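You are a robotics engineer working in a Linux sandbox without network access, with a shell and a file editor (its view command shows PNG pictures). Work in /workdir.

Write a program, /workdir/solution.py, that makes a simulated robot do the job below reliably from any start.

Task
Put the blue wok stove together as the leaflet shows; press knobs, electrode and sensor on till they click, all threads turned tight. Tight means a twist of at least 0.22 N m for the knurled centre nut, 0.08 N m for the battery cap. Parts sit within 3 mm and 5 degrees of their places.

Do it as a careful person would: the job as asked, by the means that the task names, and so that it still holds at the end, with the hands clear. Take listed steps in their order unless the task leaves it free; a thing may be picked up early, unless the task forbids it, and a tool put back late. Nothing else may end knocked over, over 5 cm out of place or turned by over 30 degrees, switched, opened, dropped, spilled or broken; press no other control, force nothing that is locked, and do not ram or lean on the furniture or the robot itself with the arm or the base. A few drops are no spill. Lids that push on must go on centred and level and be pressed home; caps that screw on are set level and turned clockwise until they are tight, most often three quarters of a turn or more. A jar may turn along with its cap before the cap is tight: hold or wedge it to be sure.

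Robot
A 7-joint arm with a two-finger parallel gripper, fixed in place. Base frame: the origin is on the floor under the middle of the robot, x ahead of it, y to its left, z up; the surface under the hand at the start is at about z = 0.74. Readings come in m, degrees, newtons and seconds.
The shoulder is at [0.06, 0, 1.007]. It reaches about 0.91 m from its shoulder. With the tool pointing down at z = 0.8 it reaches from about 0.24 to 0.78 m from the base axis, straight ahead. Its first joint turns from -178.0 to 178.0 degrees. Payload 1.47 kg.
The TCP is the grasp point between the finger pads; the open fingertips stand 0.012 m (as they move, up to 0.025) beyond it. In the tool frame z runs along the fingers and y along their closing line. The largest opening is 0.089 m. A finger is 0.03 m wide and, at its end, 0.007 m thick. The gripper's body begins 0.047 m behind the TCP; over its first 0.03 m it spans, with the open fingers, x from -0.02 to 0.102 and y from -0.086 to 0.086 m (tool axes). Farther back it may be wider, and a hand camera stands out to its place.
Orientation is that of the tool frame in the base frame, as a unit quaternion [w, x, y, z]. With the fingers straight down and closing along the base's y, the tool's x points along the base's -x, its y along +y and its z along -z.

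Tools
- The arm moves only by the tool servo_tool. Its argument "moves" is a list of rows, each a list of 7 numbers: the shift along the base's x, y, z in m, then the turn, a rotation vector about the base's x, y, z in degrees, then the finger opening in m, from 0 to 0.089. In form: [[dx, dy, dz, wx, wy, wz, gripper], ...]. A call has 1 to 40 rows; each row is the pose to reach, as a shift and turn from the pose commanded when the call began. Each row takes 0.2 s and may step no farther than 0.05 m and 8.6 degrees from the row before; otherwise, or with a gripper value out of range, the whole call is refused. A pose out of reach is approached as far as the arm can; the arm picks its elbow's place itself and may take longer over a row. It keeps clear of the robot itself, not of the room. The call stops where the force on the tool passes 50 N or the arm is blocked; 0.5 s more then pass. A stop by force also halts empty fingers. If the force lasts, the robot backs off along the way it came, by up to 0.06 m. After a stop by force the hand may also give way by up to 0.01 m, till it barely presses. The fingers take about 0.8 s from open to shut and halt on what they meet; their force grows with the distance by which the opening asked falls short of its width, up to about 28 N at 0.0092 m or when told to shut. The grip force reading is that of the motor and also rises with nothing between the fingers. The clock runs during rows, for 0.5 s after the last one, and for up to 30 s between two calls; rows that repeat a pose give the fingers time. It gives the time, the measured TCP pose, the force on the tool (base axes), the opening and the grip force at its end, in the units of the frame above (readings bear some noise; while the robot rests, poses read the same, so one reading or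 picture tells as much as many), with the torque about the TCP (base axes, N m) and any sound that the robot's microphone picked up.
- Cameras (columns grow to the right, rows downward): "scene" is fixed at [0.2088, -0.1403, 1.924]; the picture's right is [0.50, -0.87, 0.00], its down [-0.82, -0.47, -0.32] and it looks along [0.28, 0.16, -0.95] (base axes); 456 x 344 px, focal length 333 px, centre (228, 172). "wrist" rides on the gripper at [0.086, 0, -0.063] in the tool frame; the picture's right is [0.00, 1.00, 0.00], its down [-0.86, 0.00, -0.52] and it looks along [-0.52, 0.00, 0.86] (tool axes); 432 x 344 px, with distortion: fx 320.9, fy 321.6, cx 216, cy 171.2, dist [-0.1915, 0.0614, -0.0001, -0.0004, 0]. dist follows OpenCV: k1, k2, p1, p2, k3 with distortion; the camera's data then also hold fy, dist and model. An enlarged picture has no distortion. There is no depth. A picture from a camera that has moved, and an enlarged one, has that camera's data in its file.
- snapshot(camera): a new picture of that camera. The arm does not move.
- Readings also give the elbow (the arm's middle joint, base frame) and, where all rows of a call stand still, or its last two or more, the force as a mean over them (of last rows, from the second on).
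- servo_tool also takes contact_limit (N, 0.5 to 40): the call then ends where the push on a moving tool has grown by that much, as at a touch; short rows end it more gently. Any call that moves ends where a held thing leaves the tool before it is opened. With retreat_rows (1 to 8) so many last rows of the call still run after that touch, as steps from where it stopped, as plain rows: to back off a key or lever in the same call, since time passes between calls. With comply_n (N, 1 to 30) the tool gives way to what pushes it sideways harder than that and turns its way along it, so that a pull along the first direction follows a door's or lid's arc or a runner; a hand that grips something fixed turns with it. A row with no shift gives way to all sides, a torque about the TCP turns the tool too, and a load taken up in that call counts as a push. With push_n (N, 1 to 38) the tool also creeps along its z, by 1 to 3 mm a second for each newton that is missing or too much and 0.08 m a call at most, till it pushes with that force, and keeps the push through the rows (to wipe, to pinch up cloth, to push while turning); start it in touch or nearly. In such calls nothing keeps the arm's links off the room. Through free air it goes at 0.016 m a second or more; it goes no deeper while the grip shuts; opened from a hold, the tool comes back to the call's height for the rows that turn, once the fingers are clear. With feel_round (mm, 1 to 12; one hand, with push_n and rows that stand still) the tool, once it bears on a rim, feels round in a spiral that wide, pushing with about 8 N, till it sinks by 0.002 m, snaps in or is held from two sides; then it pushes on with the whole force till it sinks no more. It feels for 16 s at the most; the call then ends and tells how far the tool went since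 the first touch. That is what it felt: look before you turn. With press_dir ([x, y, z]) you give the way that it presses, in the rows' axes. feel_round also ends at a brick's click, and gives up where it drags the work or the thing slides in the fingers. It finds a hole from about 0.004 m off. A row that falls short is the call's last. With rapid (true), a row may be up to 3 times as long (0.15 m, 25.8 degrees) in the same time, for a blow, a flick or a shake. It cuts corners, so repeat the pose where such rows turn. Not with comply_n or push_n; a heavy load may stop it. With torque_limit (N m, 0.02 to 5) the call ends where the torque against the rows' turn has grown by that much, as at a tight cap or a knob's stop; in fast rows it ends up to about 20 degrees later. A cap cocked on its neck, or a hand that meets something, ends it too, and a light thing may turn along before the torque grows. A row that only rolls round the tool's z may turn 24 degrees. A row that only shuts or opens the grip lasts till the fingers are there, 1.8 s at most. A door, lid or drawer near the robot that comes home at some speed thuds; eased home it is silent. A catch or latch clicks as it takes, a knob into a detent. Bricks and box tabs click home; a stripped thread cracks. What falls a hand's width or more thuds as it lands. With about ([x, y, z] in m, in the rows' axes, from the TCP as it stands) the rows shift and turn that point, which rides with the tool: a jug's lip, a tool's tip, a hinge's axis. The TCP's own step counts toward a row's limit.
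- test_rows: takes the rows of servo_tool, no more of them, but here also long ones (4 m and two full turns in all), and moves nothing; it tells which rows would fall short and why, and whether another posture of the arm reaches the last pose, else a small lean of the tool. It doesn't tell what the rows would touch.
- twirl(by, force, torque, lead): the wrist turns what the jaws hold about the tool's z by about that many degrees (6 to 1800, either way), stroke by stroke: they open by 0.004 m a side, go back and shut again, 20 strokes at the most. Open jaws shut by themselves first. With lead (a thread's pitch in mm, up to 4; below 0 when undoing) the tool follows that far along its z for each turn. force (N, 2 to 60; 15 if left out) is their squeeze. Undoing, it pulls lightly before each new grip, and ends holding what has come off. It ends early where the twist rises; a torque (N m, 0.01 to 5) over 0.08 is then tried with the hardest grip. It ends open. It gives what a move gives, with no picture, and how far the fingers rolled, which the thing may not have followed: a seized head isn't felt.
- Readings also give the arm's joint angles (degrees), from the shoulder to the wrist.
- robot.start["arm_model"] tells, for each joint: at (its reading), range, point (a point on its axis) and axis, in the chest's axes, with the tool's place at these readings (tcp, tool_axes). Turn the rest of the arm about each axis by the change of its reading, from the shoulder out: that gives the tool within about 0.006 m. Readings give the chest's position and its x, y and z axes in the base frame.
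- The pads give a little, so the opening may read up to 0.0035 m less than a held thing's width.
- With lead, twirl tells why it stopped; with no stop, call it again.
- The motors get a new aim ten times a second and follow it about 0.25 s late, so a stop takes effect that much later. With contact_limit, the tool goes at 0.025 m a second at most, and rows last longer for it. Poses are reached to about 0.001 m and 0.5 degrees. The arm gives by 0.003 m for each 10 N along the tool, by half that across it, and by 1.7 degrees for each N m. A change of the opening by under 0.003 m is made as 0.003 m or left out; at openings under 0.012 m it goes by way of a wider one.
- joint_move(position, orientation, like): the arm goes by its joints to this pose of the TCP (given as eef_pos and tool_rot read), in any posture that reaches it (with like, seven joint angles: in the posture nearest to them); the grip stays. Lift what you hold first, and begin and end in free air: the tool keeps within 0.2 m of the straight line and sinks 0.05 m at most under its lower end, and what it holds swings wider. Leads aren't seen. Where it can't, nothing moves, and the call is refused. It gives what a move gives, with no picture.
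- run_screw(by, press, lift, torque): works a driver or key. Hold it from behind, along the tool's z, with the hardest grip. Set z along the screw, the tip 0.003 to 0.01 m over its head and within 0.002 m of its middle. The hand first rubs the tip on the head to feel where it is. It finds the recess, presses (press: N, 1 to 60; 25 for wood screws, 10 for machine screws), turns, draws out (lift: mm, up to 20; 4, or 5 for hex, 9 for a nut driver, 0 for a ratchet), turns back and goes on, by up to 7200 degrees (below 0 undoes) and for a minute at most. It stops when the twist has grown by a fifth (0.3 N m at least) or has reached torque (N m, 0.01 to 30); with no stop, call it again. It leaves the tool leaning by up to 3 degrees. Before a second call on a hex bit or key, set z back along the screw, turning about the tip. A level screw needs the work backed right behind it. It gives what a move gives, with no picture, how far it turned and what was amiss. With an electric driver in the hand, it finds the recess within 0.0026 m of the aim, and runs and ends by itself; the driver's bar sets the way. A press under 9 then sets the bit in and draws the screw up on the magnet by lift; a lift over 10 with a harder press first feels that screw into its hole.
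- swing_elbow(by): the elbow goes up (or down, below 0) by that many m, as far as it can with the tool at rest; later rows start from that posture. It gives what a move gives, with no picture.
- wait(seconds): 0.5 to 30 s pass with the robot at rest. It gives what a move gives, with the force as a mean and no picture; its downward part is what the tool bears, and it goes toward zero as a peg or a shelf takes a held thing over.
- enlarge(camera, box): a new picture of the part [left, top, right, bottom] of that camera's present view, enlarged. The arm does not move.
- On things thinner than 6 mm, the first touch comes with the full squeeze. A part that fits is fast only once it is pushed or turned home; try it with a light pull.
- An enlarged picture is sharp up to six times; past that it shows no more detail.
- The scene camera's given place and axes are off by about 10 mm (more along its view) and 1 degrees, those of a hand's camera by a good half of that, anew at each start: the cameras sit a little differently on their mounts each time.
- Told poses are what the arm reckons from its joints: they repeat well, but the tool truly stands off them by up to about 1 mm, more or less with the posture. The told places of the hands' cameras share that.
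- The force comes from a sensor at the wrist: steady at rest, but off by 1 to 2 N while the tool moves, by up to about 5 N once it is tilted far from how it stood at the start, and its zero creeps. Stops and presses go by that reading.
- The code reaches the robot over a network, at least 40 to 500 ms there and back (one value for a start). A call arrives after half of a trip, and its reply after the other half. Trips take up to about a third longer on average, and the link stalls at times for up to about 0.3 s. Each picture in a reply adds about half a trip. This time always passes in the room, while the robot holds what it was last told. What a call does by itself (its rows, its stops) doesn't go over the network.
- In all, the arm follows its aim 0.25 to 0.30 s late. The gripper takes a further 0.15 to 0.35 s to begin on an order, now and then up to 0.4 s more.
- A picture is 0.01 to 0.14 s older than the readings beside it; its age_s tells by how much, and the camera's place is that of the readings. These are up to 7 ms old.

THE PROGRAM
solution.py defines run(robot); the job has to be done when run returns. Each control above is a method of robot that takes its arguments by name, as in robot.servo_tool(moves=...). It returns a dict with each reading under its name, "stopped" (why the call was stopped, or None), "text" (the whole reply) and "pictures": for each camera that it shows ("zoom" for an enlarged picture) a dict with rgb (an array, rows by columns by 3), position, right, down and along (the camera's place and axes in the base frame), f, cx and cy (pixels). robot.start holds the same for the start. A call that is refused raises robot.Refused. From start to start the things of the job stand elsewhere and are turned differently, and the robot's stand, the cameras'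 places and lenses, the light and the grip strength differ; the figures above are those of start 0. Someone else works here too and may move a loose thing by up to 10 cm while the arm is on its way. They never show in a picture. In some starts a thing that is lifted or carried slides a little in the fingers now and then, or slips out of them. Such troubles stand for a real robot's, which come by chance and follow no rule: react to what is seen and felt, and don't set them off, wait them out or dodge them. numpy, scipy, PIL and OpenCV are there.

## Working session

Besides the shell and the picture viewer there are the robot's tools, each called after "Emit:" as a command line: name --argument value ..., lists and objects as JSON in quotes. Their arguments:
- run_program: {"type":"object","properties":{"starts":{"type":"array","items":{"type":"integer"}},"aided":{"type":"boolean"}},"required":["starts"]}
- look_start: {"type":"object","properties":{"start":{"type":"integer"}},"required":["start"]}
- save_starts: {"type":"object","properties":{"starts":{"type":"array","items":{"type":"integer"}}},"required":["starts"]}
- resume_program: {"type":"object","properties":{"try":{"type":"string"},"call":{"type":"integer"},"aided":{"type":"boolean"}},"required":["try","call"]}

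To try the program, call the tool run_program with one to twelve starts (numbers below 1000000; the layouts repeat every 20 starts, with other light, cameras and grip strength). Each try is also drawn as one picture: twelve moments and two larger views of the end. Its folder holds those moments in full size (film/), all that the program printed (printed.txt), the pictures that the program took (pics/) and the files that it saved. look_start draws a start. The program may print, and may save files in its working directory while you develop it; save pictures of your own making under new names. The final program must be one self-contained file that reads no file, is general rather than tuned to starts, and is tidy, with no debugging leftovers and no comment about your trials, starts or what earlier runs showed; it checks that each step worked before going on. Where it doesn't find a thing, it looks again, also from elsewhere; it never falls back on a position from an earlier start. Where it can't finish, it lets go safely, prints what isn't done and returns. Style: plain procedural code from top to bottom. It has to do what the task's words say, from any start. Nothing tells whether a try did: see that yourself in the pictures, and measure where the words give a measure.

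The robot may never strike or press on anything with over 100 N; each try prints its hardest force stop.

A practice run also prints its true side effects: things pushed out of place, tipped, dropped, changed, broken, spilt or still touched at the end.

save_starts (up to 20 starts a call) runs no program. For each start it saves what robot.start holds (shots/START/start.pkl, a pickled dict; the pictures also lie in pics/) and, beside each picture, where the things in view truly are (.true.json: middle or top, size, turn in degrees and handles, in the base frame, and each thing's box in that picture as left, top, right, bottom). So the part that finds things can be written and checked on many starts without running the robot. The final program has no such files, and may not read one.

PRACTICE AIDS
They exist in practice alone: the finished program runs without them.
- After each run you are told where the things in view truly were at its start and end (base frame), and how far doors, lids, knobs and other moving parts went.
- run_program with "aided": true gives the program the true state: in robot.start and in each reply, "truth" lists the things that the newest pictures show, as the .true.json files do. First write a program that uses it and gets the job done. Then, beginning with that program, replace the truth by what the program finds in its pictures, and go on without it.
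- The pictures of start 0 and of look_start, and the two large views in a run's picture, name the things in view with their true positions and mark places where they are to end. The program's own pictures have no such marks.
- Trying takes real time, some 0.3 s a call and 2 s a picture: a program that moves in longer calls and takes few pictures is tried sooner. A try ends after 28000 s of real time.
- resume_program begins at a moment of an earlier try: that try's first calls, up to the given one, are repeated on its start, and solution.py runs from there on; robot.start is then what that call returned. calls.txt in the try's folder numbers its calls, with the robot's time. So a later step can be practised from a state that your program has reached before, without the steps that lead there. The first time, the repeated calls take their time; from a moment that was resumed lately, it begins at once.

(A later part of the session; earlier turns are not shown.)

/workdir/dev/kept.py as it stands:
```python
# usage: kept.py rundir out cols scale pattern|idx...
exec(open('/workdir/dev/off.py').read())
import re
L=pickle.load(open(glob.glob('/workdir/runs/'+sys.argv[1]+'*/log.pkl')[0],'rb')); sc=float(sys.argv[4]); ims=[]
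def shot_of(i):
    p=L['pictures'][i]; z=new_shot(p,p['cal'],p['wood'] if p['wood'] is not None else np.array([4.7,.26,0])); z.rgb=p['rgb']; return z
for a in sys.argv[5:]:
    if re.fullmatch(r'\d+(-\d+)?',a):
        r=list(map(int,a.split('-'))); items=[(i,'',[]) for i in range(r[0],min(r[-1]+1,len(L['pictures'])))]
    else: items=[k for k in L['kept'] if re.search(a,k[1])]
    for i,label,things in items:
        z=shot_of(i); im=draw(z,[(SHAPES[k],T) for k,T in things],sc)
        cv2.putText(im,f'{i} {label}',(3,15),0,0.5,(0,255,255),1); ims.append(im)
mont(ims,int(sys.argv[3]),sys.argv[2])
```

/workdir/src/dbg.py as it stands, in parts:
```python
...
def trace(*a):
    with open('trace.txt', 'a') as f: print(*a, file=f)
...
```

```bash
cd /workdir && cat > dev/tr.sh <<'E'
#!/bin/bash
# tr.sh run from-pattern to-pattern
sed -n "/^== $2/,/^== ${3:-zzzz}/p" runs/$1/trace.txt | sed 's/stopped: stopped in row \([0-9]*\): the force on the tool changed by as much as was asked; the commanded pose now lies on the row.s line, as far along as the tool got/touch r\1/' | grep -v "travel at" | cut -c1-260
E
chmod +x dev/tr.sh; dev/tr.sh 013_start0 shield
```

```text
== shield 495.0
  plan shield [0.0, -1.0, 0.0, 201.0, 242.0, 25.0, 14.1] 3.4
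  hover [0.23 0.27 0.  ] 0.78 TRUE [-0.09  0.03  0.  ] tilt 0 z [0, 60]
  down [-0.42 -0.67 -1.05 -0.4  -0.23 -0.41] [0.3 0.5 0.2]
  shut 3.7 25.7 [0.4 0.6 0.2] [-0.47 -0.76 -0.85 -0.2  -0.11 -0.26]
  held [0.89 0.38 0.6  0.25 0.19 0.25] free [-0.3  -0.01  0.42 -0.19 -0.33  0.07] 0.68
  lifted 4.1 [ 0.1  0.4 -2.6] [0.09, 0.27, -0.01]
  stove [ 0.25  0.56 -0.03] 0.57 width 4.1
  slide [ 0.17 -0.01  0.05  0.75  0.06 -0.03] 0.82 TRUE [-0.01  0.81 -0.98] tilt 1 z [119, 182]
   touch r39 [ 0.2  0.5 -3.1]
  lowered [ 0.69  0.39 -0.2   0.24  0.14  0.01] [ 0.2  0.5 -3.1]
  ended [ 0.89 -0.35 -0.65 -0.25  0.08  0.  ] [0.61] TRUE [1.51 0.53 0.  ] tilt 0 z [40, 100]
== support 1 536.2
  plan support 1 [0.0, 0.0, 0.0, 195.0, 214.0, 9.0, 12.1] 4.3
  hover [ 0.53 -0.19 -0.08] 0.7 TRUE [-0.    1.15 -0.35] tilt 0 z [12, 115]
  down [-0.01  0.34 -0.39  0.23 -0.03 -0.2 ] [0.  0.3 0.1]
  shut 5.9 27.2 [0.2 0.5 0.4] [-0.08  0.05 -0.39  0.23 -0.03 -0.07]
  held [ 0.87 -0.06  0.29 -0.22 -0.06  0.47] free [-0.03  0.05  0.35  0.08  1.91 -0.09] 0.35
  lifted 5.9 [ 0.3  0.6 -1.3] [-0.1, 0.04, -0.01]
  stove [-0.17  0.19  0.02] 0.46 width 5.9
  slide [-1.2  -0.02  0.03  0.13 -1.6  -0.1 ] 0.45 TRUE [-0.24 -0.86 -0.31] tilt 0 z [80, 183]
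   touch r18 [-0.2  0.1 -0.3]
  lowered [-1.19 -0.11  0.19  0.25  0.4   0.17] [-0.2  0.1 -0.3]
  ended [ 0.09 -0.19 -0.17  0.07  0.33  0.  ] [0.42] TRUE [ 0.88  0.57 -0.35] tilt 0 z [40, 143]
== support 2 571.3
  plan support 2 [7.0, 0.0, 0.0, 199.0, 138.0, 8.9, 12.1] 6.2
  hover [0.45 0.04 0.04] 0.71 TRUE [ 0.39  0.69 -0.35] tilt 0 z [12, 115]
  down [0.03 0.1  0.25 0.17 0.5  0.03] [ 0.3  0.2 -0.2]
  shut 5.9 27.6 [0.3 0.4 0.1] [ 0.11  0.3  -0.04  0.17  0.5   0.03]
  held [-0.13 -0.22 -0.02 -0.28 -0.51  0.68] free [ 0.48  0.14  0.17  0.29  1.2  -0.03] 0.32
  lifted 5.9 [ 0.4  0.5 -1.4] [-0.08, 0.05, -0.01]
  stove [-0.13 -0.72  0.02] 0.51 width 5.9
  slide [-1.11 -0.01 -0.26  0.02 -1.7   0.02] 0.69 TRUE [ 0.28  1.02 -0.4 ] tilt 0 z [80, 183]
   touch r6 [ 0.   0.8 -0.9]
  lowered [ 0.17  0.69 25.26 -0.05  0.09 -0.07] [ 0.   0.8 -0.9]
  ended [-0.02  0.47 -0.21  0.02  0.27  0.  ] [0.62] TRUE [ 0.98  0.8  -0.35] tilt 0 z [40, 143]
== support 3 600.3
  plan support 3 [7.0, 0.0, 0.0, 201.0, 304.0, 9.0, 12.1] 6.8
  hover [0.45 0.07 0.02] 0.75 TRUE [-0.29  1.34 -0.35] tilt 0 z [12, 115]
  down [-0.13  0.11 -0.19 -0.3  -0.37  0.27] [0.2 0.4 0. ]
  shut 5.9 27.5 [0.4 2.3 2.4] [ 0.5   0.59 -0.82 -0.47  0.    0.15]
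  held [-0.14  0.11  0.99  0.28 -0.06  0.31] free [ 0.8   0.07  0.34 -0.04  2.21 -0.07] 0.26
  lifted 5.9 [ 0.2  0.3 -1.5] [-0.05, 0.04, -0.01]
  stove [ 0.17  0.49 -0.01] 0.54 width 5.9
  slide [ 0.42  0.12  0.56 -0.35  1.18 -0.15] 0.55 TRUE [ 1.02  0.75 -0.42] tilt 0 z [79, 182]
   touch r18 [ 0.   0.3 -0.1]
  lowered [ 1.01  0.05  0.12 -0.14 -0.48 -0.04] [ 0.   0.3 -0.1]
  ended [-0.1   0.52  0.03 -0.07  0.14  0.  ] [0.69] TRUE [ 0.38 -0.19 -0.35] tilt 0 z [40, 143]
== support 4 638.2
  plan support 4 [14.0, 0.0, 0.0, 205.0, 46.0, 25.0, 12.1] 7.7
  hover [-0.42 -0.18 -0.07] 0.77 TRUE [-0.21  1.19 -0.35] tilt 0 z [12, 115]
  down [-0.12  0.75 -0.21  0.12  0.01 -0.04] [0.6 0.1 0.2]
  shut 5.9 28.1 [0.4 0.1 0. ] [ 0.    0.85 -0.59  0.12  0.01 -0.04]
  held [ 0.05 -0.36  0.28 -0.28 -0.02  0.83] free [ 0.58  0.28 -0.38  0.43  0.76 -0.22] 0.58
  lifted 5.9 [ 0.4  0.5 -2. ] [-0.08, 0.04, -0.02]
  stove [-0.35 -0.33  0.  ] 0.57 width 5.9
  slide [-0.41  0.03 -0.39 -0.07 -1.   -0.14] 0.72 TRUE [1.1  1.21 0.08] tilt 0 z [80, 184]
   touch r18 [ 1.8  0.5 -0.2]
  lowered [-1.35  0.05  0.75  0.17  0.42 -0.19] [ 1.8  0.5 -0.2]
  ended [ 0.05 -1.7  -0.81 -0.72  0.23  0.  ] [0.62] TRUE [ 0.7   0.68 -0.35] tilt 0 z [40, 143]
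== battery 677.0
  plan battery [-7.0, 0.0, 0.0, 167.0, 179.0, 18.7, 4.3] 7.8
  hover [ 0.46 -0.71  0.  ] 0.75 TRUE [-0.48  0.98  0.25] tilt 0 z [0, 50]
  down [ 0.15 -0.83 -0.16  0.04 -0.37 -0.04] [ 0.8  0.  -0.5]
  shut 14.1 27.8 [ 0.7  0.  -0.4] [ 0.12 -0.69 -0.06 -0.07 -0.34 -0.03]
  held [-0.23  0.23 -0.06 -0.06  0.38 -0.06] free [-1.43 -0.25  1.34 -0.59 -0.6   0.08] 0.72
  lifted 14.1 [ 0.8  0.1 -0.8] [-0.02, 0.14, 0.01]
  stove [0.58 0.18 0.02] 0.59 width 14.1
  slide [ 0.13 -0.11 -0.13 -0.15 -0.11  0.02] 0.52 TRUE [0.5  0.54 0.32] tilt 1 z [86, 136]
   touch r21 [0.5 0.  0. ]
  lowered [ 0.73 -0.44  0.15 -0.17 -0.04  0.07] [0.5 0.  0. ]
  ended [-0.22  0.23 -0.12 -0.17 -0.22  0.  ] [0.69] TRUE [-0.64  0.82  0.25] tilt 0 z [40, 90]
== battery cap 714.9
  plan battery cap [0.0, 0.0, 0.0, 186.0, 179.0, 16.3, 7.4] 4.0
  hover [-0.2  -0.23  0.  ] 0.43 TRUE [0.52 0.91 0.  ] tilt 0 z [0, 34]
  down [-0.18  0.39  0.7  -0.06 -0.22 -0.34] [ 0.4  0.1 -0.7]
  shut 30.0 28.0 [ 0.2  0.2 -0.5] [-0.04 -0.16  0.3  -0.08  0.14 -0.2 ]
  held [ 0.18  0.13 -0.16  0.1  -0.09  0.19] free [-0.76  0.07  0.73  0.3  -0.36  0.  ] 0.46
  lifted 30.0 [ 0.3  0.  -0.7] [-0.02, 0.05, 0.0]
  stove [ 0.21  0.11 -0.02] 0.63 width 30.0
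  slide [-0.09  0.02  0.07 -0.15 -0.14 -0.  ] 0.47 TRUE [-0.27  0.56 -0.01] tilt 0 z [104, 138]
   touch r16 [ 0.7  0.5 -0.3]
  lowered [-0.19  0.17  9.84  0.03  0.11  0.03] [ 0.7  0.5 -0.3]
  sweep 179.0869836595575 [12. 12. 12. 12. 12. 12. 11.  2. -3. -7. -4.  7. 12. 12. 12. 12. 12. 12. 12. 12. 12. 12. 12. 12. 11.  2. -3. -7. -4.  7. 12. 12. 12. 12. 12. 12. 12.]
  twirled [ -0.12   0.4    0.4   -0.01   0.1  100.1 ] [ 0.5  0.2 -0.8] ['chest axes: [[1.0, 0.0, 0.0], [0.0, 1.0, 0.0], [0.0, 0.0, 1.0]]', 'fingers rolled: 100.0', 'strokes: 2']
  twirled [  0.21   0.23   0.3   -0.32  -0.52 100.02] [ 0.7  0.5 -0.8] ['chest axes: [[1.0, 0.0, 0.0], [0.0, 1.0, 0.0], [0.0, 0.0, 1.0]]', 'fingers rolled: 100.0', 'strokes: 2']
  twirled [ -0.25  -0.37   0.5   -0.31  -0.07 100.1 ] [ 0.6  0.2 -0.9] ['chest axes: [[1.0, 0.0, 0.0], [0.0, 1.0, 0.0], [0.0, 0.0, 1.0]]', 'fingers rolled: 100.0', 'strokes: 2']
  twirled [-0.77 -0.67  0.3   0.32 -0.11 99.96] [ 0.7  0.3 -1. ] ['chest axes: [[1.0, 0.0, 0.0], [0.0, 1.0, 0.0], [0.0, 0.0, 1.0]]', 'fingers rolled: 100.0', 'strokes: 2']
  twirled [-0.84  0.67  0.4   0.05 -0.07 99.75] [ 0.8  0.2 -1.1] ['chest axes: [[1.0, 0.0, 0.0], [0.0, 1.0, 0.0], [0.0, 0.0, 1.0]]', 'fingers rolled: 100.0', 'strokes: 2']
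  twirled [-0.62  0.68  0.8  -0.09  0.13 99.85] [ 0.6  0.3 -1.2] ['chest axes: [[1.0, 0.0, 0.0], [0.0, 1.0, 0.0], [0.0, 0.0, 1.0]]', 'fingers rolled: 100.0', 'strokes: 2']
  twirled [ -0.01   0.22   0.5    0.09   0.22 100.1 ] [ 0.8  0.2 -1. ] ['chest axes: [[1.0, 0.0, 0.0], [0.0, 1.0, 0.0], [0.0, 0.0, 1.0]]', 'fingers rolled: 100.0', 'strokes: 2']
   stopped: the twist at the wrist rose to the torque asked for [ 0.7  0.2 -1.1]
  twirled [ 0.62  0.93 -0.09 -0.1   0.05 27.15] [ 0.7  0.2 -1.1] ['fingers rolled: 21.0', 'strokes: 2', 'stopped: the twist at the wrist rose to the torque asked for']
  ended [-0.57  0.16  5.15  0.08 -0.27 -0.  ] [0.51] TRUE [0.18 0.65 6.  ] tilt 0 z [64, 98]
== knob 1 859.5
  plan knob 1 [0.0, 0.0, 0.0, 178.0, 212.0, 25.0, 10.3] 3.5
  hover [ 0.15 -0.6   0.  ] 0.66 TRUE [0.93 0.89 0.12] tilt 0 z [0, 22]
  down [-0.6   0.46 -0.7  -0.1   0.4  -0.12] [ 0.7  0.3 -1.1]
  shut 31.8 27.8 [ 0.7  0.3 -1.1] [-0.6   0.46 -0.8  -0.1   0.4  -0.12]
  held [ 0.83  0.11  0.4   0.08 -0.41  0.04] free [-0.01  0.03  0.17  0.04 -0.74  0.  ] 0.58
  lifted 31.8 [ 0.5  0.3 -1.4] [-0.04, 0.07, 0.0]
  stove [-0.38 -0.01 -0.09] 0.52 width 31.8
  slide [-0.28 -0.01  0.28  0.05 -0.03  0.  ] 0.43 TRUE [ 1.    0.05 -0.39] tilt 0 z [73, 96]
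   touch r12 [ 0.7  0.3 -0.1]
  lowered [0.09 0.17 0.23 0.32 0.1  0.07] [ 0.7  0.3 -0.1]
   touch r9 [ 0.8  0.3 -0.2]
  pressed [ 0.16 -0.01 -0.17  0.17  0.16  0.07] [ 0.8  0.3 -0.2]
  ended [-0.56 -0.02 -0.07  0.07  0.57  0.  ] [0.69] TRUE [0.43 0.45 0.13] tilt 0 z [47, 69]
== knob 2 895.3
  plan knob 2 [0.0, 0.0, 0.0, 179.0, 120.0, 25.0, 11.5] 3.5
  hover [ 0.05 -0.09  0.  ] 0.66 TRUE [-46.62 569.08  47.12] tilt 0 z [47, 69]
  down [0.11 0.39 0.13 0.   0.   0.31] [ 0.9  0.2 -0.7]
  shut 32.6 27.7 [ 0.8  0.2 -0.6] [-0.11  0.34  0.23  0.    0.    0.31]
  held [ 0.11  0.12 -0.62 -0.04 -0.02 -0.36] free [-0.04  0.01  0.17  0.01 -0.85  0.01] 0.53
  lifted 32.6 [ 0.8  0.4 -1.3] [-0.06, 0.12, 0.0]
  stove [ 0.01 -0.67 -0.01] 0.67 width 32.6
  slide [-0.3  -0.05  0.37  0.04  0.13  0.  ] 0.56 TRUE [  0.92  57.46 -27.44] tilt 0 z [47, 69]
   touch r12 [0.4 0.2 0. ]
  lowered [-0.17  0.2   0.19  0.22  0.04 -0.02] [0.4 0.2 0. ]
   HEARD ['heard: snap']
   touch r10 [ 1.4  0.2 -3.8]
  pressed [ 0.08 -0.1  -2.01  0.02  0.14 -0.02] [ 1.4  0.2 -3.8]
  ended [-0.38  0.2  -0.78  0.13  0.59  0.  ] [0.66] TRUE [ 0.53 57.06  0.13] tilt 0 z [47, 69]
== knob 3 934.9
  plan knob 3 [0.0, 0.0, 0.0, 178.0, 230.0, 25.0, 11.5] 3.4
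  hover [ 0.31 -0.21  0.  ] 0.65 TRUE [ 31.26 468.28  47.12] tilt 0 z [47, 69]
  down [-0.2  -0.52  0.82  0.1  -0.05 -0.2 ] [ 0.7  0.  -1. ]
  shut 34.0 27.4 [ 0.6  0.1 -0.8] [-0.4  -0.43  0.72  0.1  -0.05 -0.2 ]
  held [ 0.11  0.11 -1.28 -0.09  0.07  0.13] free [-0.07 -0.01  0.16 -0.03 -0.75  0.  ] 0.53
  lifted 34.0 [ 0.3  0.3 -1.1] [-0.04, 0.05, 0.0]
  stove [-0.12  1.68  0.47] 0.57 width 34.0
  slide [-0.25 -0.04  0.26  0.08  0.03  0.  ] 0.47 TRUE [  0.97 112.95 -28.86] tilt 0 z [47, 69]
   touch r11 [ 0.3 -0.2  0.1]
  lowered [-0.13 -0.5   0.42  0.36  0.06  0.05] [ 0.3 -0.2  0.1]
   touch r10 [ 0.8 -0.1 -0.3]
  pressed [ 0.14 -1.03 -1.88  0.39 -0.05  0.05] [ 0.8 -0.1 -0.3]
  ended [-0.    0.02  0.33  0.38  0.17  0.  ] [0.54] TRUE [  0.46 112.68   0.13] tilt 0 z [47, 69]
END 973.4 cpu 55
```

View /workdir/runs/013_start0/film.png

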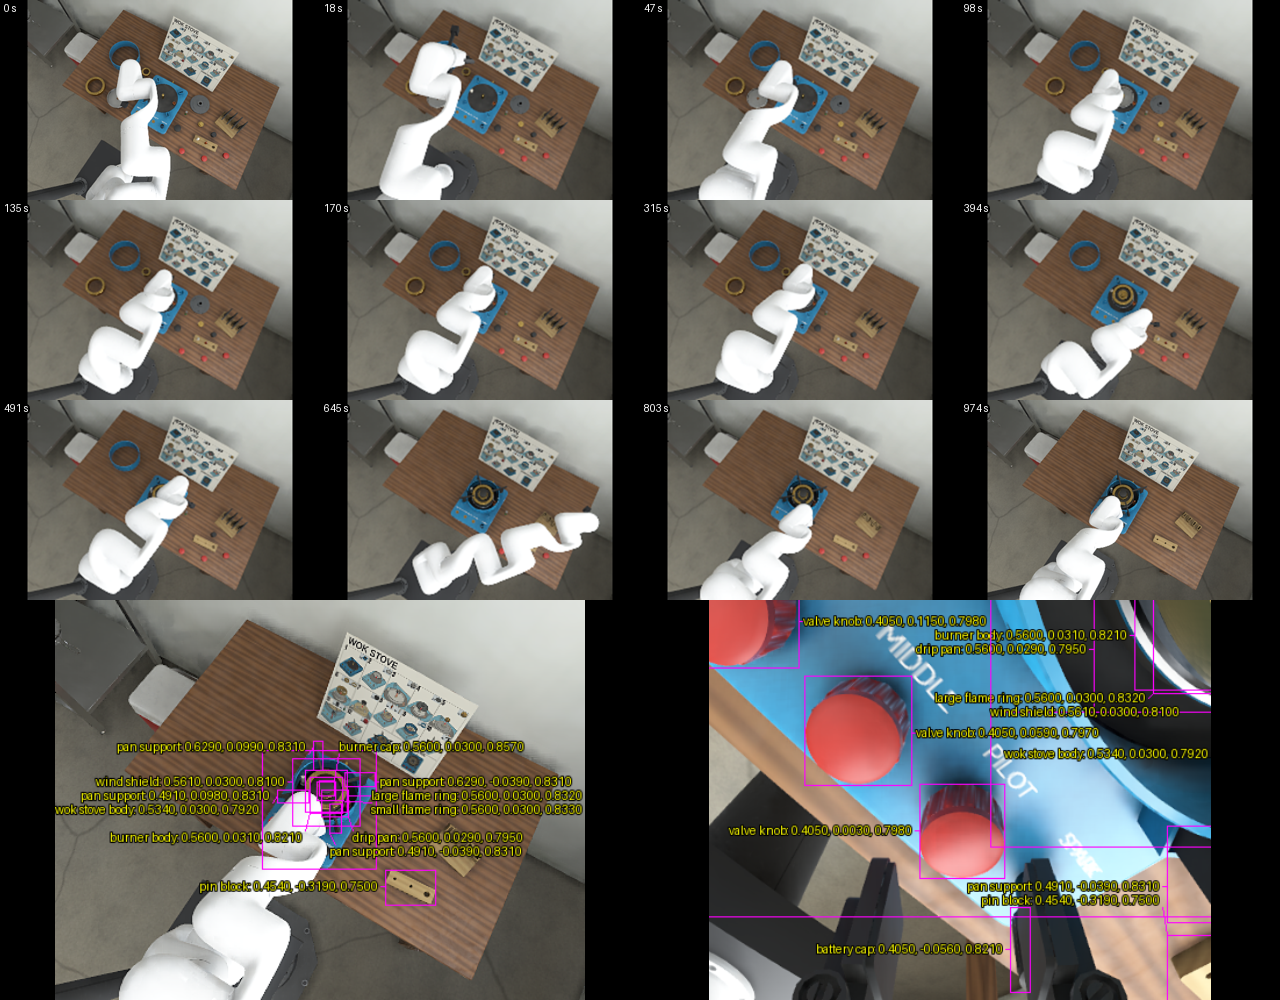

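```bash
cd /workdir && for s in 6 9 10; do echo "#### $s"; dev/tr.sh 013_start$s pan | grep -E "^==|lowered|pressed|HEARD|slide|lifted|NOT|shut" | awk '/^==/{printf "\n%s %s|",$2,$3;next} /shut/{printf " w%s",$2;next} /lifted/{printf ">%s",$2;next} /HEARD/{printf " %s",$0;next} /slide/{sub(/TRUE.*/,""); printf "%s",$0;next} {sub(/\] \[.*/,"]"); printf "%s",$0}' | tr -s ' ' | cut -c1-250; echo; done
```

```text
#### 6

pan 91.1| w4.7>4.7 slide [-0.07 0.04 0.06 0.19 -0.07 0.01] 0.68 lowered [ 0.58 -0.4 -0.03 -0.02 0.11 0.06]
collar 149.3| w27.6>27.6 slide [-0.05 -0.01 0.02 0. -0.06 0. ] 0.63 lowered [ 0.5 0.33 0.01 0.09 0.12 -0.01]
burner 181.4| w35.5>35.5 slide [ 0.05 -0.12 -0.13 -0.02 0.37 -0. ] 0.66 lowered [ 0.52 -0.43 0.21 -0.06 0.01 -0.42]
nut 214.6| w33.6>33.6 slide [-0.31 0.03 0. -0.09 -0.99 -0. ] 0.45 lowered [ 0.05 -0.05 7.99 -0.23 0.02 0.1 ]
large ring| w16.0>16.0 slide [ 0.03 -0.11 3.25 -0.87 0.16 0.01] 0.67 lowered [ 0.47 -0.15 -0.3 0.04 -0.13 0.05]
small ring| w55.3>55.3 slide [-0.13 0.03 -0.01 -0.03 -0.3 0. ] 0.62 lowered [ 0.26 -0.47 0.04 -0.11 0.03 0.04]
burner cap| w41.2>41.2 slide [-0.55 0.04 0.35 0.01 -0.28 -0. ] 0.55 lowered [ 0.25 -0.11 -0.16 0.05 -0.11 -0. ]
electrode 459.4| w12.7>12.7 slide [ 0.25 -0.02 -0.05 0.07 -0.7 0. ] 0.22 lowered [ 0.14 0.42 1.53 -0.07 -0.19 -0.09] HEARD ['heard: snap'] pressed [ 0.57 0.63 0.25 0.1 -0.34 -0.09]
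sensor 497.6| w12.7>12.7 slide [-0.09 -0.01 -0.01 0.01 -0.24 0. ] 0.31 lowered [ 0.15 0.25 0.99 -0.13 0.09 -0.08] HEARD ['heard: snap'] pressed [ 0.1 0.66 -0.71 -0.13 0.09 -0.08]
shield 538.0| w4.4>4.4 slide [-0.12 -0.07 -0.08 -0.69 -0.11 -0.02] 0.77 lowered [-0.69 -1.28 0.7 0.17 0.07 -0.34]
support 1| w6.1>6.1 slide [-0.43 -0.05 -0.41 0.2 -1.16 0.06] 0.62 lowered [-0.75 -0.19 0.73 0.18 0.28 0.49]
support 2| w6.1>6.1 slide [-0.48 -0.01 -0.29 0.08 -1.56 -0.04] 0.74 lowered [-1.39 0.35 0.65 0.23 0.31 -0.07]
support 3| w6.1>6.1 slide [ 0.1 0.07 2.43 0.18 -2.07 0.07] 0.68 lowered [-1.3 -0.46 0.64 0.1 0.25 -0.01]
support 4| w6.1>6.1 slide [-0.65 -0.06 -0.47 -0.24 -1.06 0.11] 0.76 lowered [-2.02 0.25 0.18 0.01 0.48 0.14]
battery 711.6| w14.1>14.1 slide [-0.12 0.17 0.05 0.16 -0.02 -0.03] 0.42 lowered [ 0.36 -0.04 0.1 0.24 -0.12 -0.28]
battery cap| w28.9>28.9 slide [-0.01 0.08 0.03 -0.3 -0.09 -0. ] 0.46 lowered [-0.07 -0.32 10.09 -0.06 0.16 0.08]
knob 1| w32.9>32.9 slide [-0.15 0.06 -0.2 -0.32 0.36 -0. ] 0.39 lowered [-0.3 -0.15 0.34 0.06 0.16 -0. ] pressed [-0.19 -0.9 0.04 -0.03 0.03 -0. ]
knob 2| w33.6>33.6 slide [-0.03 -0.03 -0.05 -0.04 -0.18 -0. ] 0.49 lowered [ 0.37 0.33 0.38 -0.21 0.07 0.1 ] pressed [ 0.79 0.07 -2.02 -0.21 0.07 0.1 ]
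knob 3| w33.6>33.6 slide [-0.35 0.04 0.37 -0.12 0.16 -0. ] 0.42 lowered [-0.16 0.06 0.43 -0.33 -0.09 -0.02] pressed [ 0.46 -0.91 -3.87 -0.31 -0.35 0.21]

#### 9

pan 63.4| w5.3>5.3 slide [-0.24 0.12 0.52 -0.04 0.11 0.03] 0.72 lowered [ 0.97 0.14 -0.83 -0.03 -0.26 -0.03]
collar 99.7| w29.7>29.7 slide [-0.44 -0.03 0.38 -0.04 -0.15 -0. ] 0.65 lowered [-0. -0.29 -0.17 0.1 -0.18 0.04]
burner 130.4| w35.6>0.0 slide [-0. -0.5 1.61 0.53 -1.14 0.02] 0.0 lowered [ 0.92 -0.04 18.76 -0.3 -0.4 0.07]
nut 155.8| w32.8>32.8 slide [-0.39 0.01 0.31 -0.06 -0.09 -0. ] 0.47 lowered [ 0.51 -0.52 7.53 0. 0.1 0.04]
large ring| w16.1>16.1 slide [-0.14 0.01 -0.09 -0.37 -0.34 -0.02] 0.67 lowered [ -0.2 -0.32 -10.21 -0.14 0.16 0.14]
small ring| w56.1>56.1 slide [-0.29 0. 0.24 -0.06 -0.18 -0. ] 0.67 lowered [ 0.25 0.69 -10.02 -0.1 -0.08 -0.05]
burner cap| w41.6>41.6 slide [-0.14 0.02 -0.01 -0.12 0.23 -0. ] 0.62 lowered [ 0.45 -0.12 0.22 0.13 -0.04 -0.03]
electrode 385.1| w12.8>12.8 slide [ 0.44 0.06 -0.32 0.02 -0.35 -0.01] 0.16 lowered [-0.49 0.15 1.37 0.01 0.32 0.02] HEARD ['heard: snap'] pressed [-0.71 -0.17 -0.01 0.11 0.19 -0.06]
sensor 420.3| w12.8>12.8 slide [-0.07 -0.01 0.03 -0.1 -0. -0. ] 0.35 lowered [-0.15 0.28 1.46 -0.01 0.02 0.02] HEARD ['heard: snap'] pressed [ 0.14 0.11 -0.26 0.24 -0.04 0.02]
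shield 457.3| w4.0>4.0 slide [-0.78 -0.11 -0.3 0.89 -0.35 0.14] 0.82 lowered [ 0.66 0.72 1.2 -0.03 -0.26 0.27]
support 1| w5.9>5.9 slide [-0.84 -0.36 0.71 1.33 -2.43 -0.46] 0.49 lowered [ 0.39 0.44 24.95 0.16 -0.11 -0.09]
support 2| w5.9>5.9 slide [-0.26 -0.06 -0.41 1.67 -0.3 0.46] 0.72 lowered [-0.01 0.85 26.44 0.32 0.19 0.47]
support 3| w5.9>5.9 slide [ 0.66 -0.4 1.92 0.85 2.38 0.08] 0.66 lowered [ 0.23 -0.46 7.04 -0.31 -0.04 0.3 ]
support 4| w5.9>5.9 slide [ 1.06 0.19 1.73 -0.76 -0.85 -0.28] 0.55 lowered [ 0.07 0.16 30.04 -0.06 -0.22 0.35]
battery 614.5| w14.1>14.1 slide [ 0.54 -0.1 -0.47 -0.15 -0.17 0.02] 0.51 lowered [ 0.89 0.26 0.4 0.05 -0.24 0.04]
battery cap| w28.8>28.8 slide [ 0. 0. -0.04 -0.03 -0.14 -0. ] 0.48 lowered [ 0. 0.16 10.42 -0.07 0.09 0.01]
knob 1| w31.9>31.9 slide [-0.48 -0.03 0.46 0.01 -0.04 0. ] 0.47 lowered [-0.36 0.22 0.48 0.03 0.03 0.13] pressed [-0.36 0.22 0.48 0.03 0.03 0.13]
knob 2| w33.7>32.8 slide [-0.04 -0.04 0.54 -0.11 0.04 0. ] 0.55 lowered [ 0.1 0.07 8.75 -0.54 -0.02 -0.03] pressed [ 0.35 0.38 -0.65 -0.16 -0.36 -0.03]
knob 3| w31.9>31.9 slide [-1.53 0.01 -1.02 -0.1 0.67 0.02] 0.28 lowered [-0.01 0.41 9.33 -0.17 0.07 0.11] pressed [-0.71 1.09 -0.96 0.19 0.11 -0.15]

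#### 10

pan 37.2| w5.3>4.9 slide [-0.11 0.11 0.12 0.19 0.05 0.01] 0.73 lowered [ 0.06 0.1 -0.14 0.29 -0.16 0.17]
collar 86.1| w29.3>29.3 slide [-0.17 -0. 0.16 0.07 -0.17 0. ] 0.7 lowered [ 0.24 0.69 0.11 0.01 0.01 -0.01]
burner 119.4| w35.7>35.7 slide [ 0.04 -0.04 -0.2 0.07 0.24 0. ] 0.69 lowered [ 0.46 -0.35 0.11 -0.43 0.03 -0.01]
nut 147.7| w33.1>33.1 slide [-0.11 -0. 0.08 0.01 0.08 0. ] 0.51 lowered [-0.02 -0.26 8.07 0.14 -0.24 -0.01]
large ring| w16.0>16.0 slide [ 0.21 0.05 -0.25 -0.34 -0.18 -0.02] 0.68 lowered [ 0.35 0.62 0.32 -0.07 -0.27 0.03]
small ring| w54.7>54.3 slide [-0.07 -0.02 0.07 0.06 -0.09 0. ] 0.71 lowered [ 0.15 0.05 -0.24 0.03 0.03 0.01]
burner cap| w42.2>42.2 slide [-0.23 -0. 0.18 -0.03 -0.04 -0. ] 0.63 lowered [ 0.06 -1.1 0.03 0.37 -0.09 -0.07]
electrode 388.4| w12.9>12.9 slide [ 0.5 0.01 -0.39 0.23 -0.55 0. ] 0.17 lowered [-0.42 -0.03 1.96 0.08 0.07 -0.08] HEARD ['heard: snap'] pressed [-0.44 -0.07 0.8 0.4 0.08 0.08]
sensor 424.3| w12.9>12.9 slide [-0.11 0. 0.01 -0.09 -0.09 0. ] 0.41 lowered [-0.26 -0.21 1.39 0.06 0. 0.01] HEARD ['heard: snap'] pressed [-0.19 -0.19 -0.5 -0.04 -0.06 0.01]
shield 462.3| w4.6>4.6 slide [-0.57 0.17 -0.64 0.02 0.59 0.18] 0.5 lowered [-0.3 0.64 17.32 -0.55 -0.19 0.52]
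support 1| w6.1>6.1 slide [ 0.4 0.09 1.19 -0.12 1.84 -0.11] 0.55 lowered [ 3.07 0.22 -0.17 0.18 -0.72 0.3 ]
support 2| w6.1>6.1 slide [-0.41 -0.08 0.58 -0.21 0.25 0.17] 0.59 lowered [ 0.33 0.07 -0.21 -0.19 -0.22 -0.08]
support 3| w6.1>6.1 slide [ 0.12 0.16 0.36 0.25 0.56 -0.43] 0.6 lowered [-0.31 -0.41 -0.17 0.1 -0.14 0.03]
support 4| w6.1>6.1 slide [ 1.56 -0.26 -0.03 -0.27 0.27 -0.04] 0.52 lowered [-0.53 0.48 24.99 0.16 0.08 0.06]
battery 625.0| w14.4>14.4 slide [ 0.16 0.07 -0.13 0.12 -0.04 -0.02] 0.5 lowered [ 0.88 0.06 0.32 0.1 -0.2 0.1 ]
battery cap| w29.6>29.6 slide [-0.05 -0.18 0.06 0.6 -0.04 0.01] 0.4 lowered [ 0.26 0.18 10.48 -0.04 -0.29 0.09]
knob 1| w33.8>33.8 slide [-0.02 0.02 0.03 0.03 0.03 0. ] 0.54 lowered [-0.28 -0.26 0.7 0.02 0.22 0.01] pressed [ 1.35 -0.62 -5.21 0.02 0.06 0.01]
knob 2| w33.8>33.8 slide [-0.07 0.03 0.09 -0.06 -0.19 0. ] 0.62 lowered [0.44 0.43 0.85 0.21 0.09 0.01] pressed [ 0.32 0.25 -1.44 0.11 0.22 0.01]
knob 3| w31.9>31.9 slide [ 0.04 0.03 -0.01 -0.1 0.15 -0. ] 0.46 lowered [ 0.27 -0.69 0.71 -0.14 0.07 0.05] pressed [ 0.37 -0.79 0.71 -0.14 0.07 0.05]
```

```bash
cd /workdir && dev/tr.sh 013_start10 shield "support 1"; dev/tr.sh 013_start9 burner nut;  python3 dev/kept.py 013_start10 tmp/a.png 3 1 "shield"
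```

```text
== shield 462.3
  plan shield [20.0, -1.0, 0.0, 221.0, 221.0, 25.0, 14.2] 8.3
  hover [0.36 0.87 0.  ] 0.75 TRUE [-0.94  0.25  0.  ] tilt 0 z [0, 60]
  down [ 0.26 -0.24  0.02 -0.32 -0.27 -0.01] [ 0.4 -0.4  0.6]
  shut 4.6 26.5 [0.5 0.5 0.4] [-0.3  -0.47  0.24  0.22 -0.42  0.16]
  held [ 0.85  0.86 -0.46 -0.17  0.41 -0.28] free [ 0.87 -0.52 -0.51 -0.73 -3.59 -0.24] 0.53
  lifted 4.6 [ 0.3 -0.3 -2.9] [0.08, 0.32, 0.02]
  stove [-0.08 -0.12  0.02] 0.57 width 4.6
  slide [-0.57  0.17 -0.64  0.02  0.59  0.18] 0.5 TRUE [-4.22 -4.32  0.34] tilt 1 z [122, 187]
   touch r30 [-0.3  1.5 -0.9]
  lowered [-0.3   0.64 17.32 -0.55 -0.19  0.52] [-0.3  1.5 -0.9]
  ended [1.61 0.54 7.53 0.63 0.26 0.  ] [0.43] TRUE [-4.01 -3.99 16.  ] tilt 6 z [43, 129]
== support 1 496.9
== burner 130.4
  plan burner [0.0, 0.0, 0.0, 183.0, 182.0, 25.0, 12.8] 2.9
  hover [-0.84  0.79  0.  ] 0.71 TRUE [ 0.21 -1.02  0.  ] tilt 0 z [0, 28]
  down [ 0.41 -0.69 -0.33 -0.01 -0.11  0.1 ] [ 0.1 -0.3  0.4]
  shut 35.6 27.6 [ 0.3  0.8 -0.1] [ 0.11 -0.64 -0.13 -0.01 -0.11  0.1 ]
  held [ 0.26  0.17 -0.14  0.07  0.06 -0.1 ] free [ 0.04 -0.3   0.32 -0.21 -0.88 -0.  ] 0.63
   stopped: stopped in row 5: the held thing left the tool; the commanded pose is now the measured one [ 0.3 -0.1 -0.1]
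  lifted 0.0 [ 0.3 -0.1 -0.1] [0.03, 0.04, 0.0]
  stove [ 0.05 -0.1  -0.02] 0.6 width 0.0
  slide [-0.   -0.5   1.61  0.53 -1.14  0.02] 0.0 TRUE [ 111.15 -208.79 -118.36] tilt 0 z [0, 28]
   touch r14 [-0.3  0.1  0.5]
  lowered [ 0.92 -0.04 18.76 -0.3  -0.4   0.07] [-0.3  0.1  0.5]
  ended [ 1.67 -0.14 -7.17  0.87 -0.25  0.  ] [0.28] TRUE [ 110.71 -209.27  -67.  ] tilt 0 z [0, 28]
== nut 155.8
== burner cap 358.4
  plan burner cap [0.0, 0.0, 0.0, 181.0, 182.0, 25.0, 8.4] 3.7
  hover [-0.33  0.27  0.  ] 0.75 TRUE [ 0.37 -0.32  0.12] tilt 0 z [0, 16]
  down [-0.78 -0.35  0.33 -0.11  0.02 -0.19] [-0.2 -0.1  0. ]
  shut 41.6 27.8 [-0.3 -0.2  0.1] [-0.78 -0.35 -0.17 -0.11  0.02 -0.19]
  held [ 0.4   0.1   0.48  0.12 -0.01  0.2 ] free [-0.96 -0.06  1.01 -0.01 -0.74 -0.  ] 0.7
  lifted 41.6 [-0.2 -0.1 -0.5] [0.02, -0.02, 0.0]
  stove [-0.41 -0.12 -0.09] 0.47 width 41.6
  slide [-0.14  0.02 -0.01 -0.12  0.23 -0.  ] 0.62 TRUE [ 0.31 -0.9   0.01] tilt 0 z [129, 145]
   touch r9 [-0.7  0.1  0.5]
  lowered [ 0.45 -0.12  0.22  0.13 -0.04 -0.03] [-0.7  0.1  0.5]
  ended [ 0.41 -0.08 -0.76  0.21  0.39 -0.  ] [0.71] TRUE [ 0.85 -0.18  0.13] tilt 0 z [109, 125]
== electrode 385.1
  plan electrode [0.0, 0.0, -6.0, 161.0, 253.0, 11.1, 7.5] 6.2
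  hover [0.77 0.11 0.  ] 0.61 TRUE [-0.16 -1.1   0.  ] tilt 0 z [8, 64]
  down [-0.51  0.22 -0.03  0.15  0.06 -0.05] [ 0.1 -0.3  0.2]
  shut 12.8 28.5 [ 0.1 -0.3  0.3] [-0.51  0.37  0.17  0.15  0.06  0.1 ]
  held [ 0.44  0.   -0.4  -0.15 -0.15 -0.03] free [-0.2  -0.01  0.18  0.09 -0.83  0.  ] 0.15
  lifted 12.8 [-0.1 -0.3 -0.1] [0.05, -0.01, -0.01]
  stove [ 0.11 -0.22 -0.02] 0.52 width 12.8
  slide [ 0.44  0.06 -0.32  0.02 -0.35 -0.01] 0.16 TRUE [-0.29 -0.88  0.42] tilt 0 z [79, 135]
   touch r11 [ 0.  -0.4  1. ]
  lowered [-0.49  0.15  1.37  0.01  0.32  0.02] [ 0.  -0.4  1. ]
   HEARD ['heard: snap']
   touch r9 [0.3 0.1 1. ]
  pressed [-0.71 -0.17 -0.01  0.11  0.19 -0.06] [0.3 0.1 1. ]
  ended [-0.03 -0.3  -0.    0.12 -0.14  0.  ] [0.54] TRUE [-0.53  0.03 -0.3 ] tilt 0 z [52, 108]
== sensor 420.3
  plan sensor [0.0, 0.0, 6.0, 185.0, 272.0, 11.1, 8.0] 6.1
  hover [0.48 0.06 0.  ] 0.67 TRUE [-0.75 -0.15  0.  ] tilt 0 z [8, 64]
  down [ 0.08 -0.08  0.24 -0.25 -0.06  0.22] [ 0.  -0.4 -0.1]
  shut 12.8 28.2 [ 0.2 -0.2 -0.1] [ 0.08 -0.08  0.14 -0.25 -0.06  0.22]
  held [-0.26  0.23  0.07  0.33  0.1  -0.21] free [-0.98 -0.01  0.65  0.05 -0.4  -0.  ] 0.39
  lifted 12.8 [ 0.  -0.1 -0.3] [0.02, 0.02, -0.01]
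  stove [0.1  0.15 0.03] 0.52 width 12.8
  slide [-0.07 -0.01  0.03 -0.1  -0.   -0.  ] 0.35 TRUE [ 0.05 -0.25 -0.03] tilt 1 z [78, 134]
   touch r10 [-0.1 -0.5  1.1]
  lowered [-0.15  0.28  1.46 -0.01  0.02  0.02] [-0.1 -0.5  1.1]
   HEARD ['heard: snap']
   touch r10 [-1.9 -1.8  0.1]
  pressed [ 0.14  0.11 -0.26  0.24 -0.04  0.02] [-1.9 -1.8  0.1]
  ended [ 0.14  0.1  -0.49 -0.04  0.01 -0.  ] [0.47] TRUE [-0.19 -0.13 -0.3 ] tilt 0 z [52, 108]
== shield 457.3
  plan shield [0.0, -1.0, 0.0, 218.0, 236.0, 25.0, 13.8] 3.5
  hover [-0.59  0.11  0.  ] 0.79 TRUE [-0.71 -0.86  0.  ] tilt 0 z [0, 60]
  down [ 0.24  0.1  -0.23 -0.01 -0.16  0.23] [ 0.1 -0.3 -0.1]
  shut 4.0 26.0 [-0.3 -0.3  0.1] [ 0.4  -0.13 -0.33 -0.01 -0.16 -0.1 ]
  held [-0.12  0.46  0.28  0.06  0.24  0.11] free [-0.07 -0.01  0.24 -0.33 -0.17  0.02] 0.68
  lifted 4.0 [ 0.5 -0.1 -3. ] [0.09, 0.32, 0.0]
  stove [-0.34  0.08 -0.01] 0.56 width 4.0
  slide [-0.78 -0.11 -0.3   0.89 -0.35  0.14] 0.82 TRUE [-0.95 -2.12 -1.14] tilt 1 z [118, 182]
   touch r39 [-0.1  0.1 -2.3]
  lowered [ 0.66  0.72  1.2  -0.03 -0.26  0.27] [-0.1  0.1 -2.3]
  ended [ 1.29 -0.09 -0.06 -0.16 -0.08  0.  ] [0.67] TRUE [ 1.   -1.21  0.  ] tilt 0 z [40, 100]
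== support 1 491.4
  plan support 1 [0.0, 0.0, 0.0, 215.0, 210.0, 9.1, 12.1] 4.4
  hover [-0.44  0.13  0.2 ] 0.68 TRUE [ 0.36 -0.2  -0.35] tilt 0 z [12, 115]
  down [-0.02  0.67  0.07  0.11  0.01 -0.16] [0.  0.1 0.3]
  shut 5.9 27.8 [0.  0.2 0.4] [-0.1   0.55  0.27  0.11  0.01 -0.16]
  held [ 0.59  0.02 -1.6  -0.1   0.01  0.54] free [ 0.41  0.23  0.23 -1.02  0.96 -0.16] 0.39
  lifted 5.9 [ 0.3 -0.1 -1. ] [0.02, 0.05, 0.0]
  stove [ 0.36  0.11 -0.03] 0.45 width 5.9
  slide [-0.84 -0.36  0.71  1.33 -2.43 -0.46] 0.49 TRUE [-0.62 -0.82  0.03] tilt 0 z [81, 185]
   touch r6 [-0.3 -0.1 -0.6]
  lowered [ 0.39  0.44 24.95  0.16 -0.11 -0.09] [-0.3 -0.1 -0.6]
  ended [-0.07 -0.09  0.83 -0.55  0.06 -0.  ] [0.] TRUE [-17.49  85.25 -71.35] tilt 85 z [-8, 48]
== support 2 518.5
  plan support 2 [7.0, 0.0, 0.0, 219.0, 134.0, 9.4, 12.1] 6.2
  hover [-0.17  0.52  0.32] 0.69 TRUE [ 0.14 -0.24 -0.35] tilt 0 z [12, 115]
  down [ 0.01  0.52  0.36  0.13 -0.3   0.11] [0.1 0.3 0.3]
  shut 5.9 27.8 [0.1 0.4 0.4] [-0.01  0.41 -0.15  0.13 -0.3   0.11]
  held [-0.35  0.07  0.14 -0.06  0.29  0.29] free [-0.23 -0.25  0.41 -1.48 -0.07 -0.6 ] 0.33
  lifted 5.9 [-0.1 -0.1 -1.2] [0.02, 0.0, 0.0]
  stove [ 0.08 -0.03  0.06] 0.43 width 5.9
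  slide [-0.26 -0.06 -0.41  1.67 -0.3   0.46] 0.72 TRUE [-0.3  -0.18  0.  ] tilt 0 z [79, 183]
   touch r6 [-0.2  0.   0.7]
  lowered [-0.01  0.85 26.44  0.32  0.19  0.47] [-0.2  0.   0.7]
  ended [ 0.01  0.69 -0.51  0.55  0.27 -0.  ] [0.58] TRUE [ 0.01 -1.27 -0.35] tilt 0 z [40, 143]
== support 3 545.1
  plan support 3 [14.0, 0.0, 0.0, 224.0, 302.0, 9.0, 12.1] 8.8
  hover [-1.06  1.15  0.13] 0.7 TRUE [ 0.88 -0.95 -0.35] tilt 0 z [12, 115]
  down [-0.4   0.23  0.65  0.09 -0.02  0.17] [0.1 0.  0.3]
  shut 5.9 27.9 [0.  0.  0.4] [-0.23  0.24  0.39  0.09 -0.02  0.17]
  held [ 0.2  -0.05 -0.55 -0.14 -0.05  0.38] free [ 1.13  0.13 -0.45 -1.24  0.15 -0.12] 0.55
  lifted 5.9 [ 0.   0.1 -1.4] [-0.01, 0.0, 0.01]
  stove [-0.43  0.04 -0.  ] 0.45 width 5.9
  slide [ 0.66 -0.4   1.92  0.85  2.38  0.08] 0.66 TRUE [-1.22  0.4  -9.41] tilt 4 z [68, 177]
   touch r15 [-1.  -1.2  0.3]
  lowered [ 0.23 -0.46  7.04 -0.31 -0.04  0.3 ] [-1.  -1.2  0.3]
  ended [-0.21 -0.38  2.04  0.17 -0.16  0.  ] [0.53] TRUE [ 2.45 -2.34 -0.35] tilt 3 z [37, 145]
== support 4 575.6
  plan support 4 [-20.0, 0.0, 0.0, 48.0, 218.0, 25.0, 12.2] 9.3
  hover [-0.29  1.14  0.24] 0.76 TRUE [-0.31 -0.82 -0.35] tilt 0 z [12, 115]
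  down [-0.33 -0.01  0.25 -0.09 -0.16 -0.24] [0.1 0.3 0.3]
  shut 5.9 28.1 [0.1 0.3 0.2] [-0.4   0.07  0.38 -0.09 -0.16 -0.24]
  held [ 0.41  0.11 -0.1   0.02  0.04  0.28] free [ 0.25  0.08 -0.32  0.08 -0.07 -0.09] 0.57
  lifted 5.9 [-0.2  0.1 -1.3] [-0.01, -0.02, 0.0]
  stove [ 0.2  -1.13 -0.37] 0.46 width 5.9
  slide [ 1.06  0.19  1.73 -0.76 -0.85 -0.28] 0.55 TRUE [-1.33 -2.08 -7.22] tilt 3 z [70, 178]
   touch r4 [ 0.4 -0.6  0.6]
  lowered [ 0.07  0.16 30.04 -0.06 -0.22  0.35] [ 0.4 -0.6  0.6]
  ended [-0.01 -0.31 -6.48  0.41 -0.01  0.  ] [0.2] TRUE [6.19 8.88 4.65] tilt 70 z [38, 155]
== battery 614.5
  plan battery [-7.0, 0.0, 0.0, 178.0, 182.0, 25.0, 4.3] 7.7
  hover [-0.33 -0.07  0.  ] 0.78 TRUE [-0.15 -0.33  0.25] tilt 0 z [0, 50]
  down [ 0.23 -0.07 -0.46  0.09 -0.35 -0.16] [ 0.3 -0.6  0.2]
  shut 14.1 28.3 [ 0.3 -0.4  0.2] [ 0.18 -0.16 -0.55  0.09 -0.35 -0.16]
  held [-0.66 -0.06  0.6  -0.05  0.38  0.22] free [-0.65  0.12  0.77 -0.12 -0.76  0.01] 0.79
  lifted 14.1 [ 0.6  0.  -0.4] [0.0, 0.07, 0.0]
  stove [0.06 0.84 0.28] 0.59 width 14.1
  slide [ 0.54 -0.1  -0.47 -0.15 -0.17  0.02] 0.51 TRUE [-0.37 -1.01  0.47] tilt 1 z [86, 136]
   touch r21 [-0.1 -0.5  1.3]
  lowered [ 0.89  0.26  0.4   0.05 -0.24  0.04] [-0.1 -0.5  1.3]
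  ended [-0.12  0.26  0.19 -0.04 -0.09  0.  ] [0.6] TRUE [-1.08 -0.59  0.25] tilt 0 z [40, 90]
== battery cap 643.2
  plan battery cap [0.0, 0.0, 0.0, 183.0, 183.0, 24.8, 7.4] 4.0
  hover [-0.49  0.69  0.  ] 0.48 
  down [ 0.12 -0.92  0.45 -0.04 -0.11 -0.01] [ 0.3 -0.4  0.2]
  shut 28.8 28.7 [ 0.1 -0.2  0.3] [-0.14 -0.45  0.05 -0.04 -0.11 -0.01]
  held [-0.25  0.08  0.15  0.03  0.12 -0.02] free [-0.71  0.    0.69 -0.07 -0.4  -0.  ] 0.46
  lifted 28.8 [ 0.2  0.  -0.2] [0.01, 0.02, 0.0]
  stove [ 0.06 -0.07 -0.03] 0.63 width 28.8
  slide [ 0.    0.   -0.04 -0.03 -0.14 -0.  ] 0.48 
   touch r14 [ 0.3 -0.4  0.5]
  lowered [ 0.    0.16 10.42 -0.07  0.09  0.01] [ 0.3 -0.4  0.5]
  sweep 182.43279193157701 [12. 12. 12. 12. 12. 12. 12. 11.  2. -3. -7. -4.  6. 13. 13. 12. 12. 12. 12. 12. 12. 12. 12. 12. 12. 11.  2. -3. -7. -4.  6. 13. 13. 12. 12. 12. 12.]
  twirled [ 0.39 -0.18  0.6   0.1  -0.08 99.96] [ 0.4 -0.4  0.3] ['chest axes: [[1.0, 0.0, 0.0], [0.0, 1.0, 0.0], [0.0, 0.0, 1.0]]', 'fingers rolled: 100.0', 'strokes: 2']
  twirled [  0.62  -0.52   0.5    0.1   -0.32 100.07] [ 0.4 -0.1  0.1] ['chest axes: [[1.0, 0.0, 0.0], [0.0, 1.0, 0.0], [0.0, 0.0, 1.0]]', 'fingers rolled: 100.0', 'strokes: 2']
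  twirled [ 0.44 -0.05  0.6  -0.03 -0.11 99.96] [ 0.1 -0.6  0. ] ['chest axes: [[1.0, 0.0, 0.0], [0.0, 1.0, 0.0], [0.0, 0.0, 1.0]]', 'fingers rolled: 100.0', 'strokes: 2']
  twirled [ 0.16 -0.15  0.5   0.19  0.07 99.73] [ 0.1  0.1 -0.1] ['chest axes: [[1.0, 0.0, 0.0], [0.0, 1.0, 0.0], [0.0, 0.0, 1.0]]', 'fingers rolled: 100.0', 'strokes: 2']
  twirled [ -0.03   0.09   0.5    0.15  -0.15 100.01] [0.5 0.  0.1] ['chest axes: [[1.0, 0.0, 0.0], [0.0, 1.0, 0.0], [0.0, 0.0, 1.0]]', 'fingers rolled: 100.0', 'strokes: 2']
  twirled [ 0.05  0.44  0.4  -0.09 -0.39 99.96] [ 0.5 -0.2  0. ] ['chest axes: [[1.0, 0.0, 0.0], [0.0, 1.0, 0.0], [0.0, 0.0, 1.0]]', 'fingers rolled: 100.0', 'strokes: 2']
  twirled [  0.23  -0.02   0.8   -0.24   0.31 100.23] [ 0.4 -0.2  0. ] ['chest axes: [[1.0, 0.0, 0.0], [0.0, 1.0, 0.0], [0.0, 0.0, 1.0]]', 'fingers rolled: 100.0', 'strokes: 2']
   stopped: the twist at the wrist rose to the torque asked for [ 0.3 -0.3  0.2]
  twirled [ 0.55  0.53  0.1   0.14 -0.02 20.28] [ 0.3 -0.3  0.2] ['fingers rolled: 11.0', 'strokes: 2', 'stopped: the twist at the wrist rose to the torque asked for']
  ended [-0.28  0.28  5.33 -0.37 -0.15  0.  ] [0.52] 
== knob 1 777.2
  plan knob 1 [0.0, 0.0, 0.0, 178.0, 205.0, 25.0, 10.1] 3.4
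  hover [-0.67  0.7   0.  ] 0.69 
  down [ 0.07 -0.2   0.44  0.08 -0.14 -0.2 ] [0.2 0.2 0.2]
  shut 31.9 28.0 [0.3 0.  0.7] [ 0.08 -0.78  0.44 -0.06 -0.22  0.27]
  held [ 0.21  0.11 -0.49  0.16  0.2  -0.23] free [ 0.14 -0.   -0.11 -0.04 -0.67  0.  ] 0.52
  lifted 31.9 [ 0.3 -0.2 -0.2] [0.03, 0.06, -0.01]
  stove [-0.34 -0.33 -0.04] 0.49 width 31.9
  slide [-0.48 -0.03  0.46  0.01 -0.04  0.  ] 0.47 
   touch r10 [-0.4 -0.1  0.4]
  lowered [-0.36  0.22  0.48  0.03  0.03  0.13] [-0.4 -0.1  0.4]
   touch r8 [-1.  -1.2  2.9]
  pressed [-0.36  0.22  0.48  0.03  0.03  0.13] [-1.  -1.2  2.9]
  ended [-0.19  0.28  0.05  0.35  0.44 -0.  ] [0.66] 
== knob 2 804.3
  plan knob 2 [0.0, 0.0, 0.0, 183.0, 114.0, 25.0, 11.5] 3.6
  hover [-0.34  0.52  0.  ] 0.67 
  down [ 0.15 -0.21 -0.48  0.19  0.18  0.24] [ 0.  -0.4  0.5]
  shut 33.7 28.0 [0.4 0.  0.2] [ 0.49 -0.11 -0.48  0.15  0.07  0.35]
  held [-0.68  0.06  0.23 -0.02 -0.18 -0.29] free [ 0.18  0.06 -0.07  0.16 -0.63 -0.  ] 0.55
  lifted 32.8 [ 0.4 -0.1  0. ] [0.02, 0.06, -0.01]
  stove [0.02 0.38 0.03] 0.62 width 31.9
  slide [-0.04 -0.04  0.54 -0.11  0.04  0.  ] 0.55 
   touch r6 [0.2 0.  0.3]
  lowered [ 0.1   0.07  8.75 -0.54 -0.02 -0.03] [0.2 0.  0.3]
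   touch r14 [-0.8 -0.4  3.2]
  pressed [ 0.35  0.38 -0.65 -0.16 -0.36 -0.03] [-0.8 -0.4  3.2]
  ended [-0.02  0.62 -0.18  0.34  0.37  0.  ] [0.69] 
== knob 3 836.7
  plan knob 3 [0.0, 0.0, 0.0, 182.0, 223.0, 20.4, 11.5] 3.4
  hover [-0.16  0.53  0.  ] 0.65 
  down [ 0.03 -0.59  0.19 -0.15 -0.07  0.24] [ 0.4 -0.2 -0.1]
  shut 31.9 28.2 [ 0.3 -0.3  0.2] [ 0.05 -0.73  0.19 -0.11  0.04  0.24]
  held [-0.28  0.11  0.    0.14 -0.   -0.17] free [ 0.09 -0.    0.01  0.08 -0.63  0.  ] 0.52
  lifted 31.9 [ 0.6 -0.2  0. ] [0.03, 0.1, 0.0]
  stove [0.32 0.26 0.16] 0.55 width 31.9
  slide [-1.53  0.01 -1.02 -0.1   0.67  0.02] 0.28 
   touch r5 [ 0.2 -0.4  0.5]
  lowered [-0.01  0.41  9.33 -0.17  0.07  0.11] [ 0.2 -0.4  0.5]
   touch r14 [-2.7 -2.9  2.7]
  pressed [-0.71  1.09 -0.96  0.19  0.11 -0.15] [-2.7 -2.9  2.7]
  ended [-0.05  0.04  0.48  0.28  0.43  0.  ] [0.58] 
END 870.5 cpu 59
```

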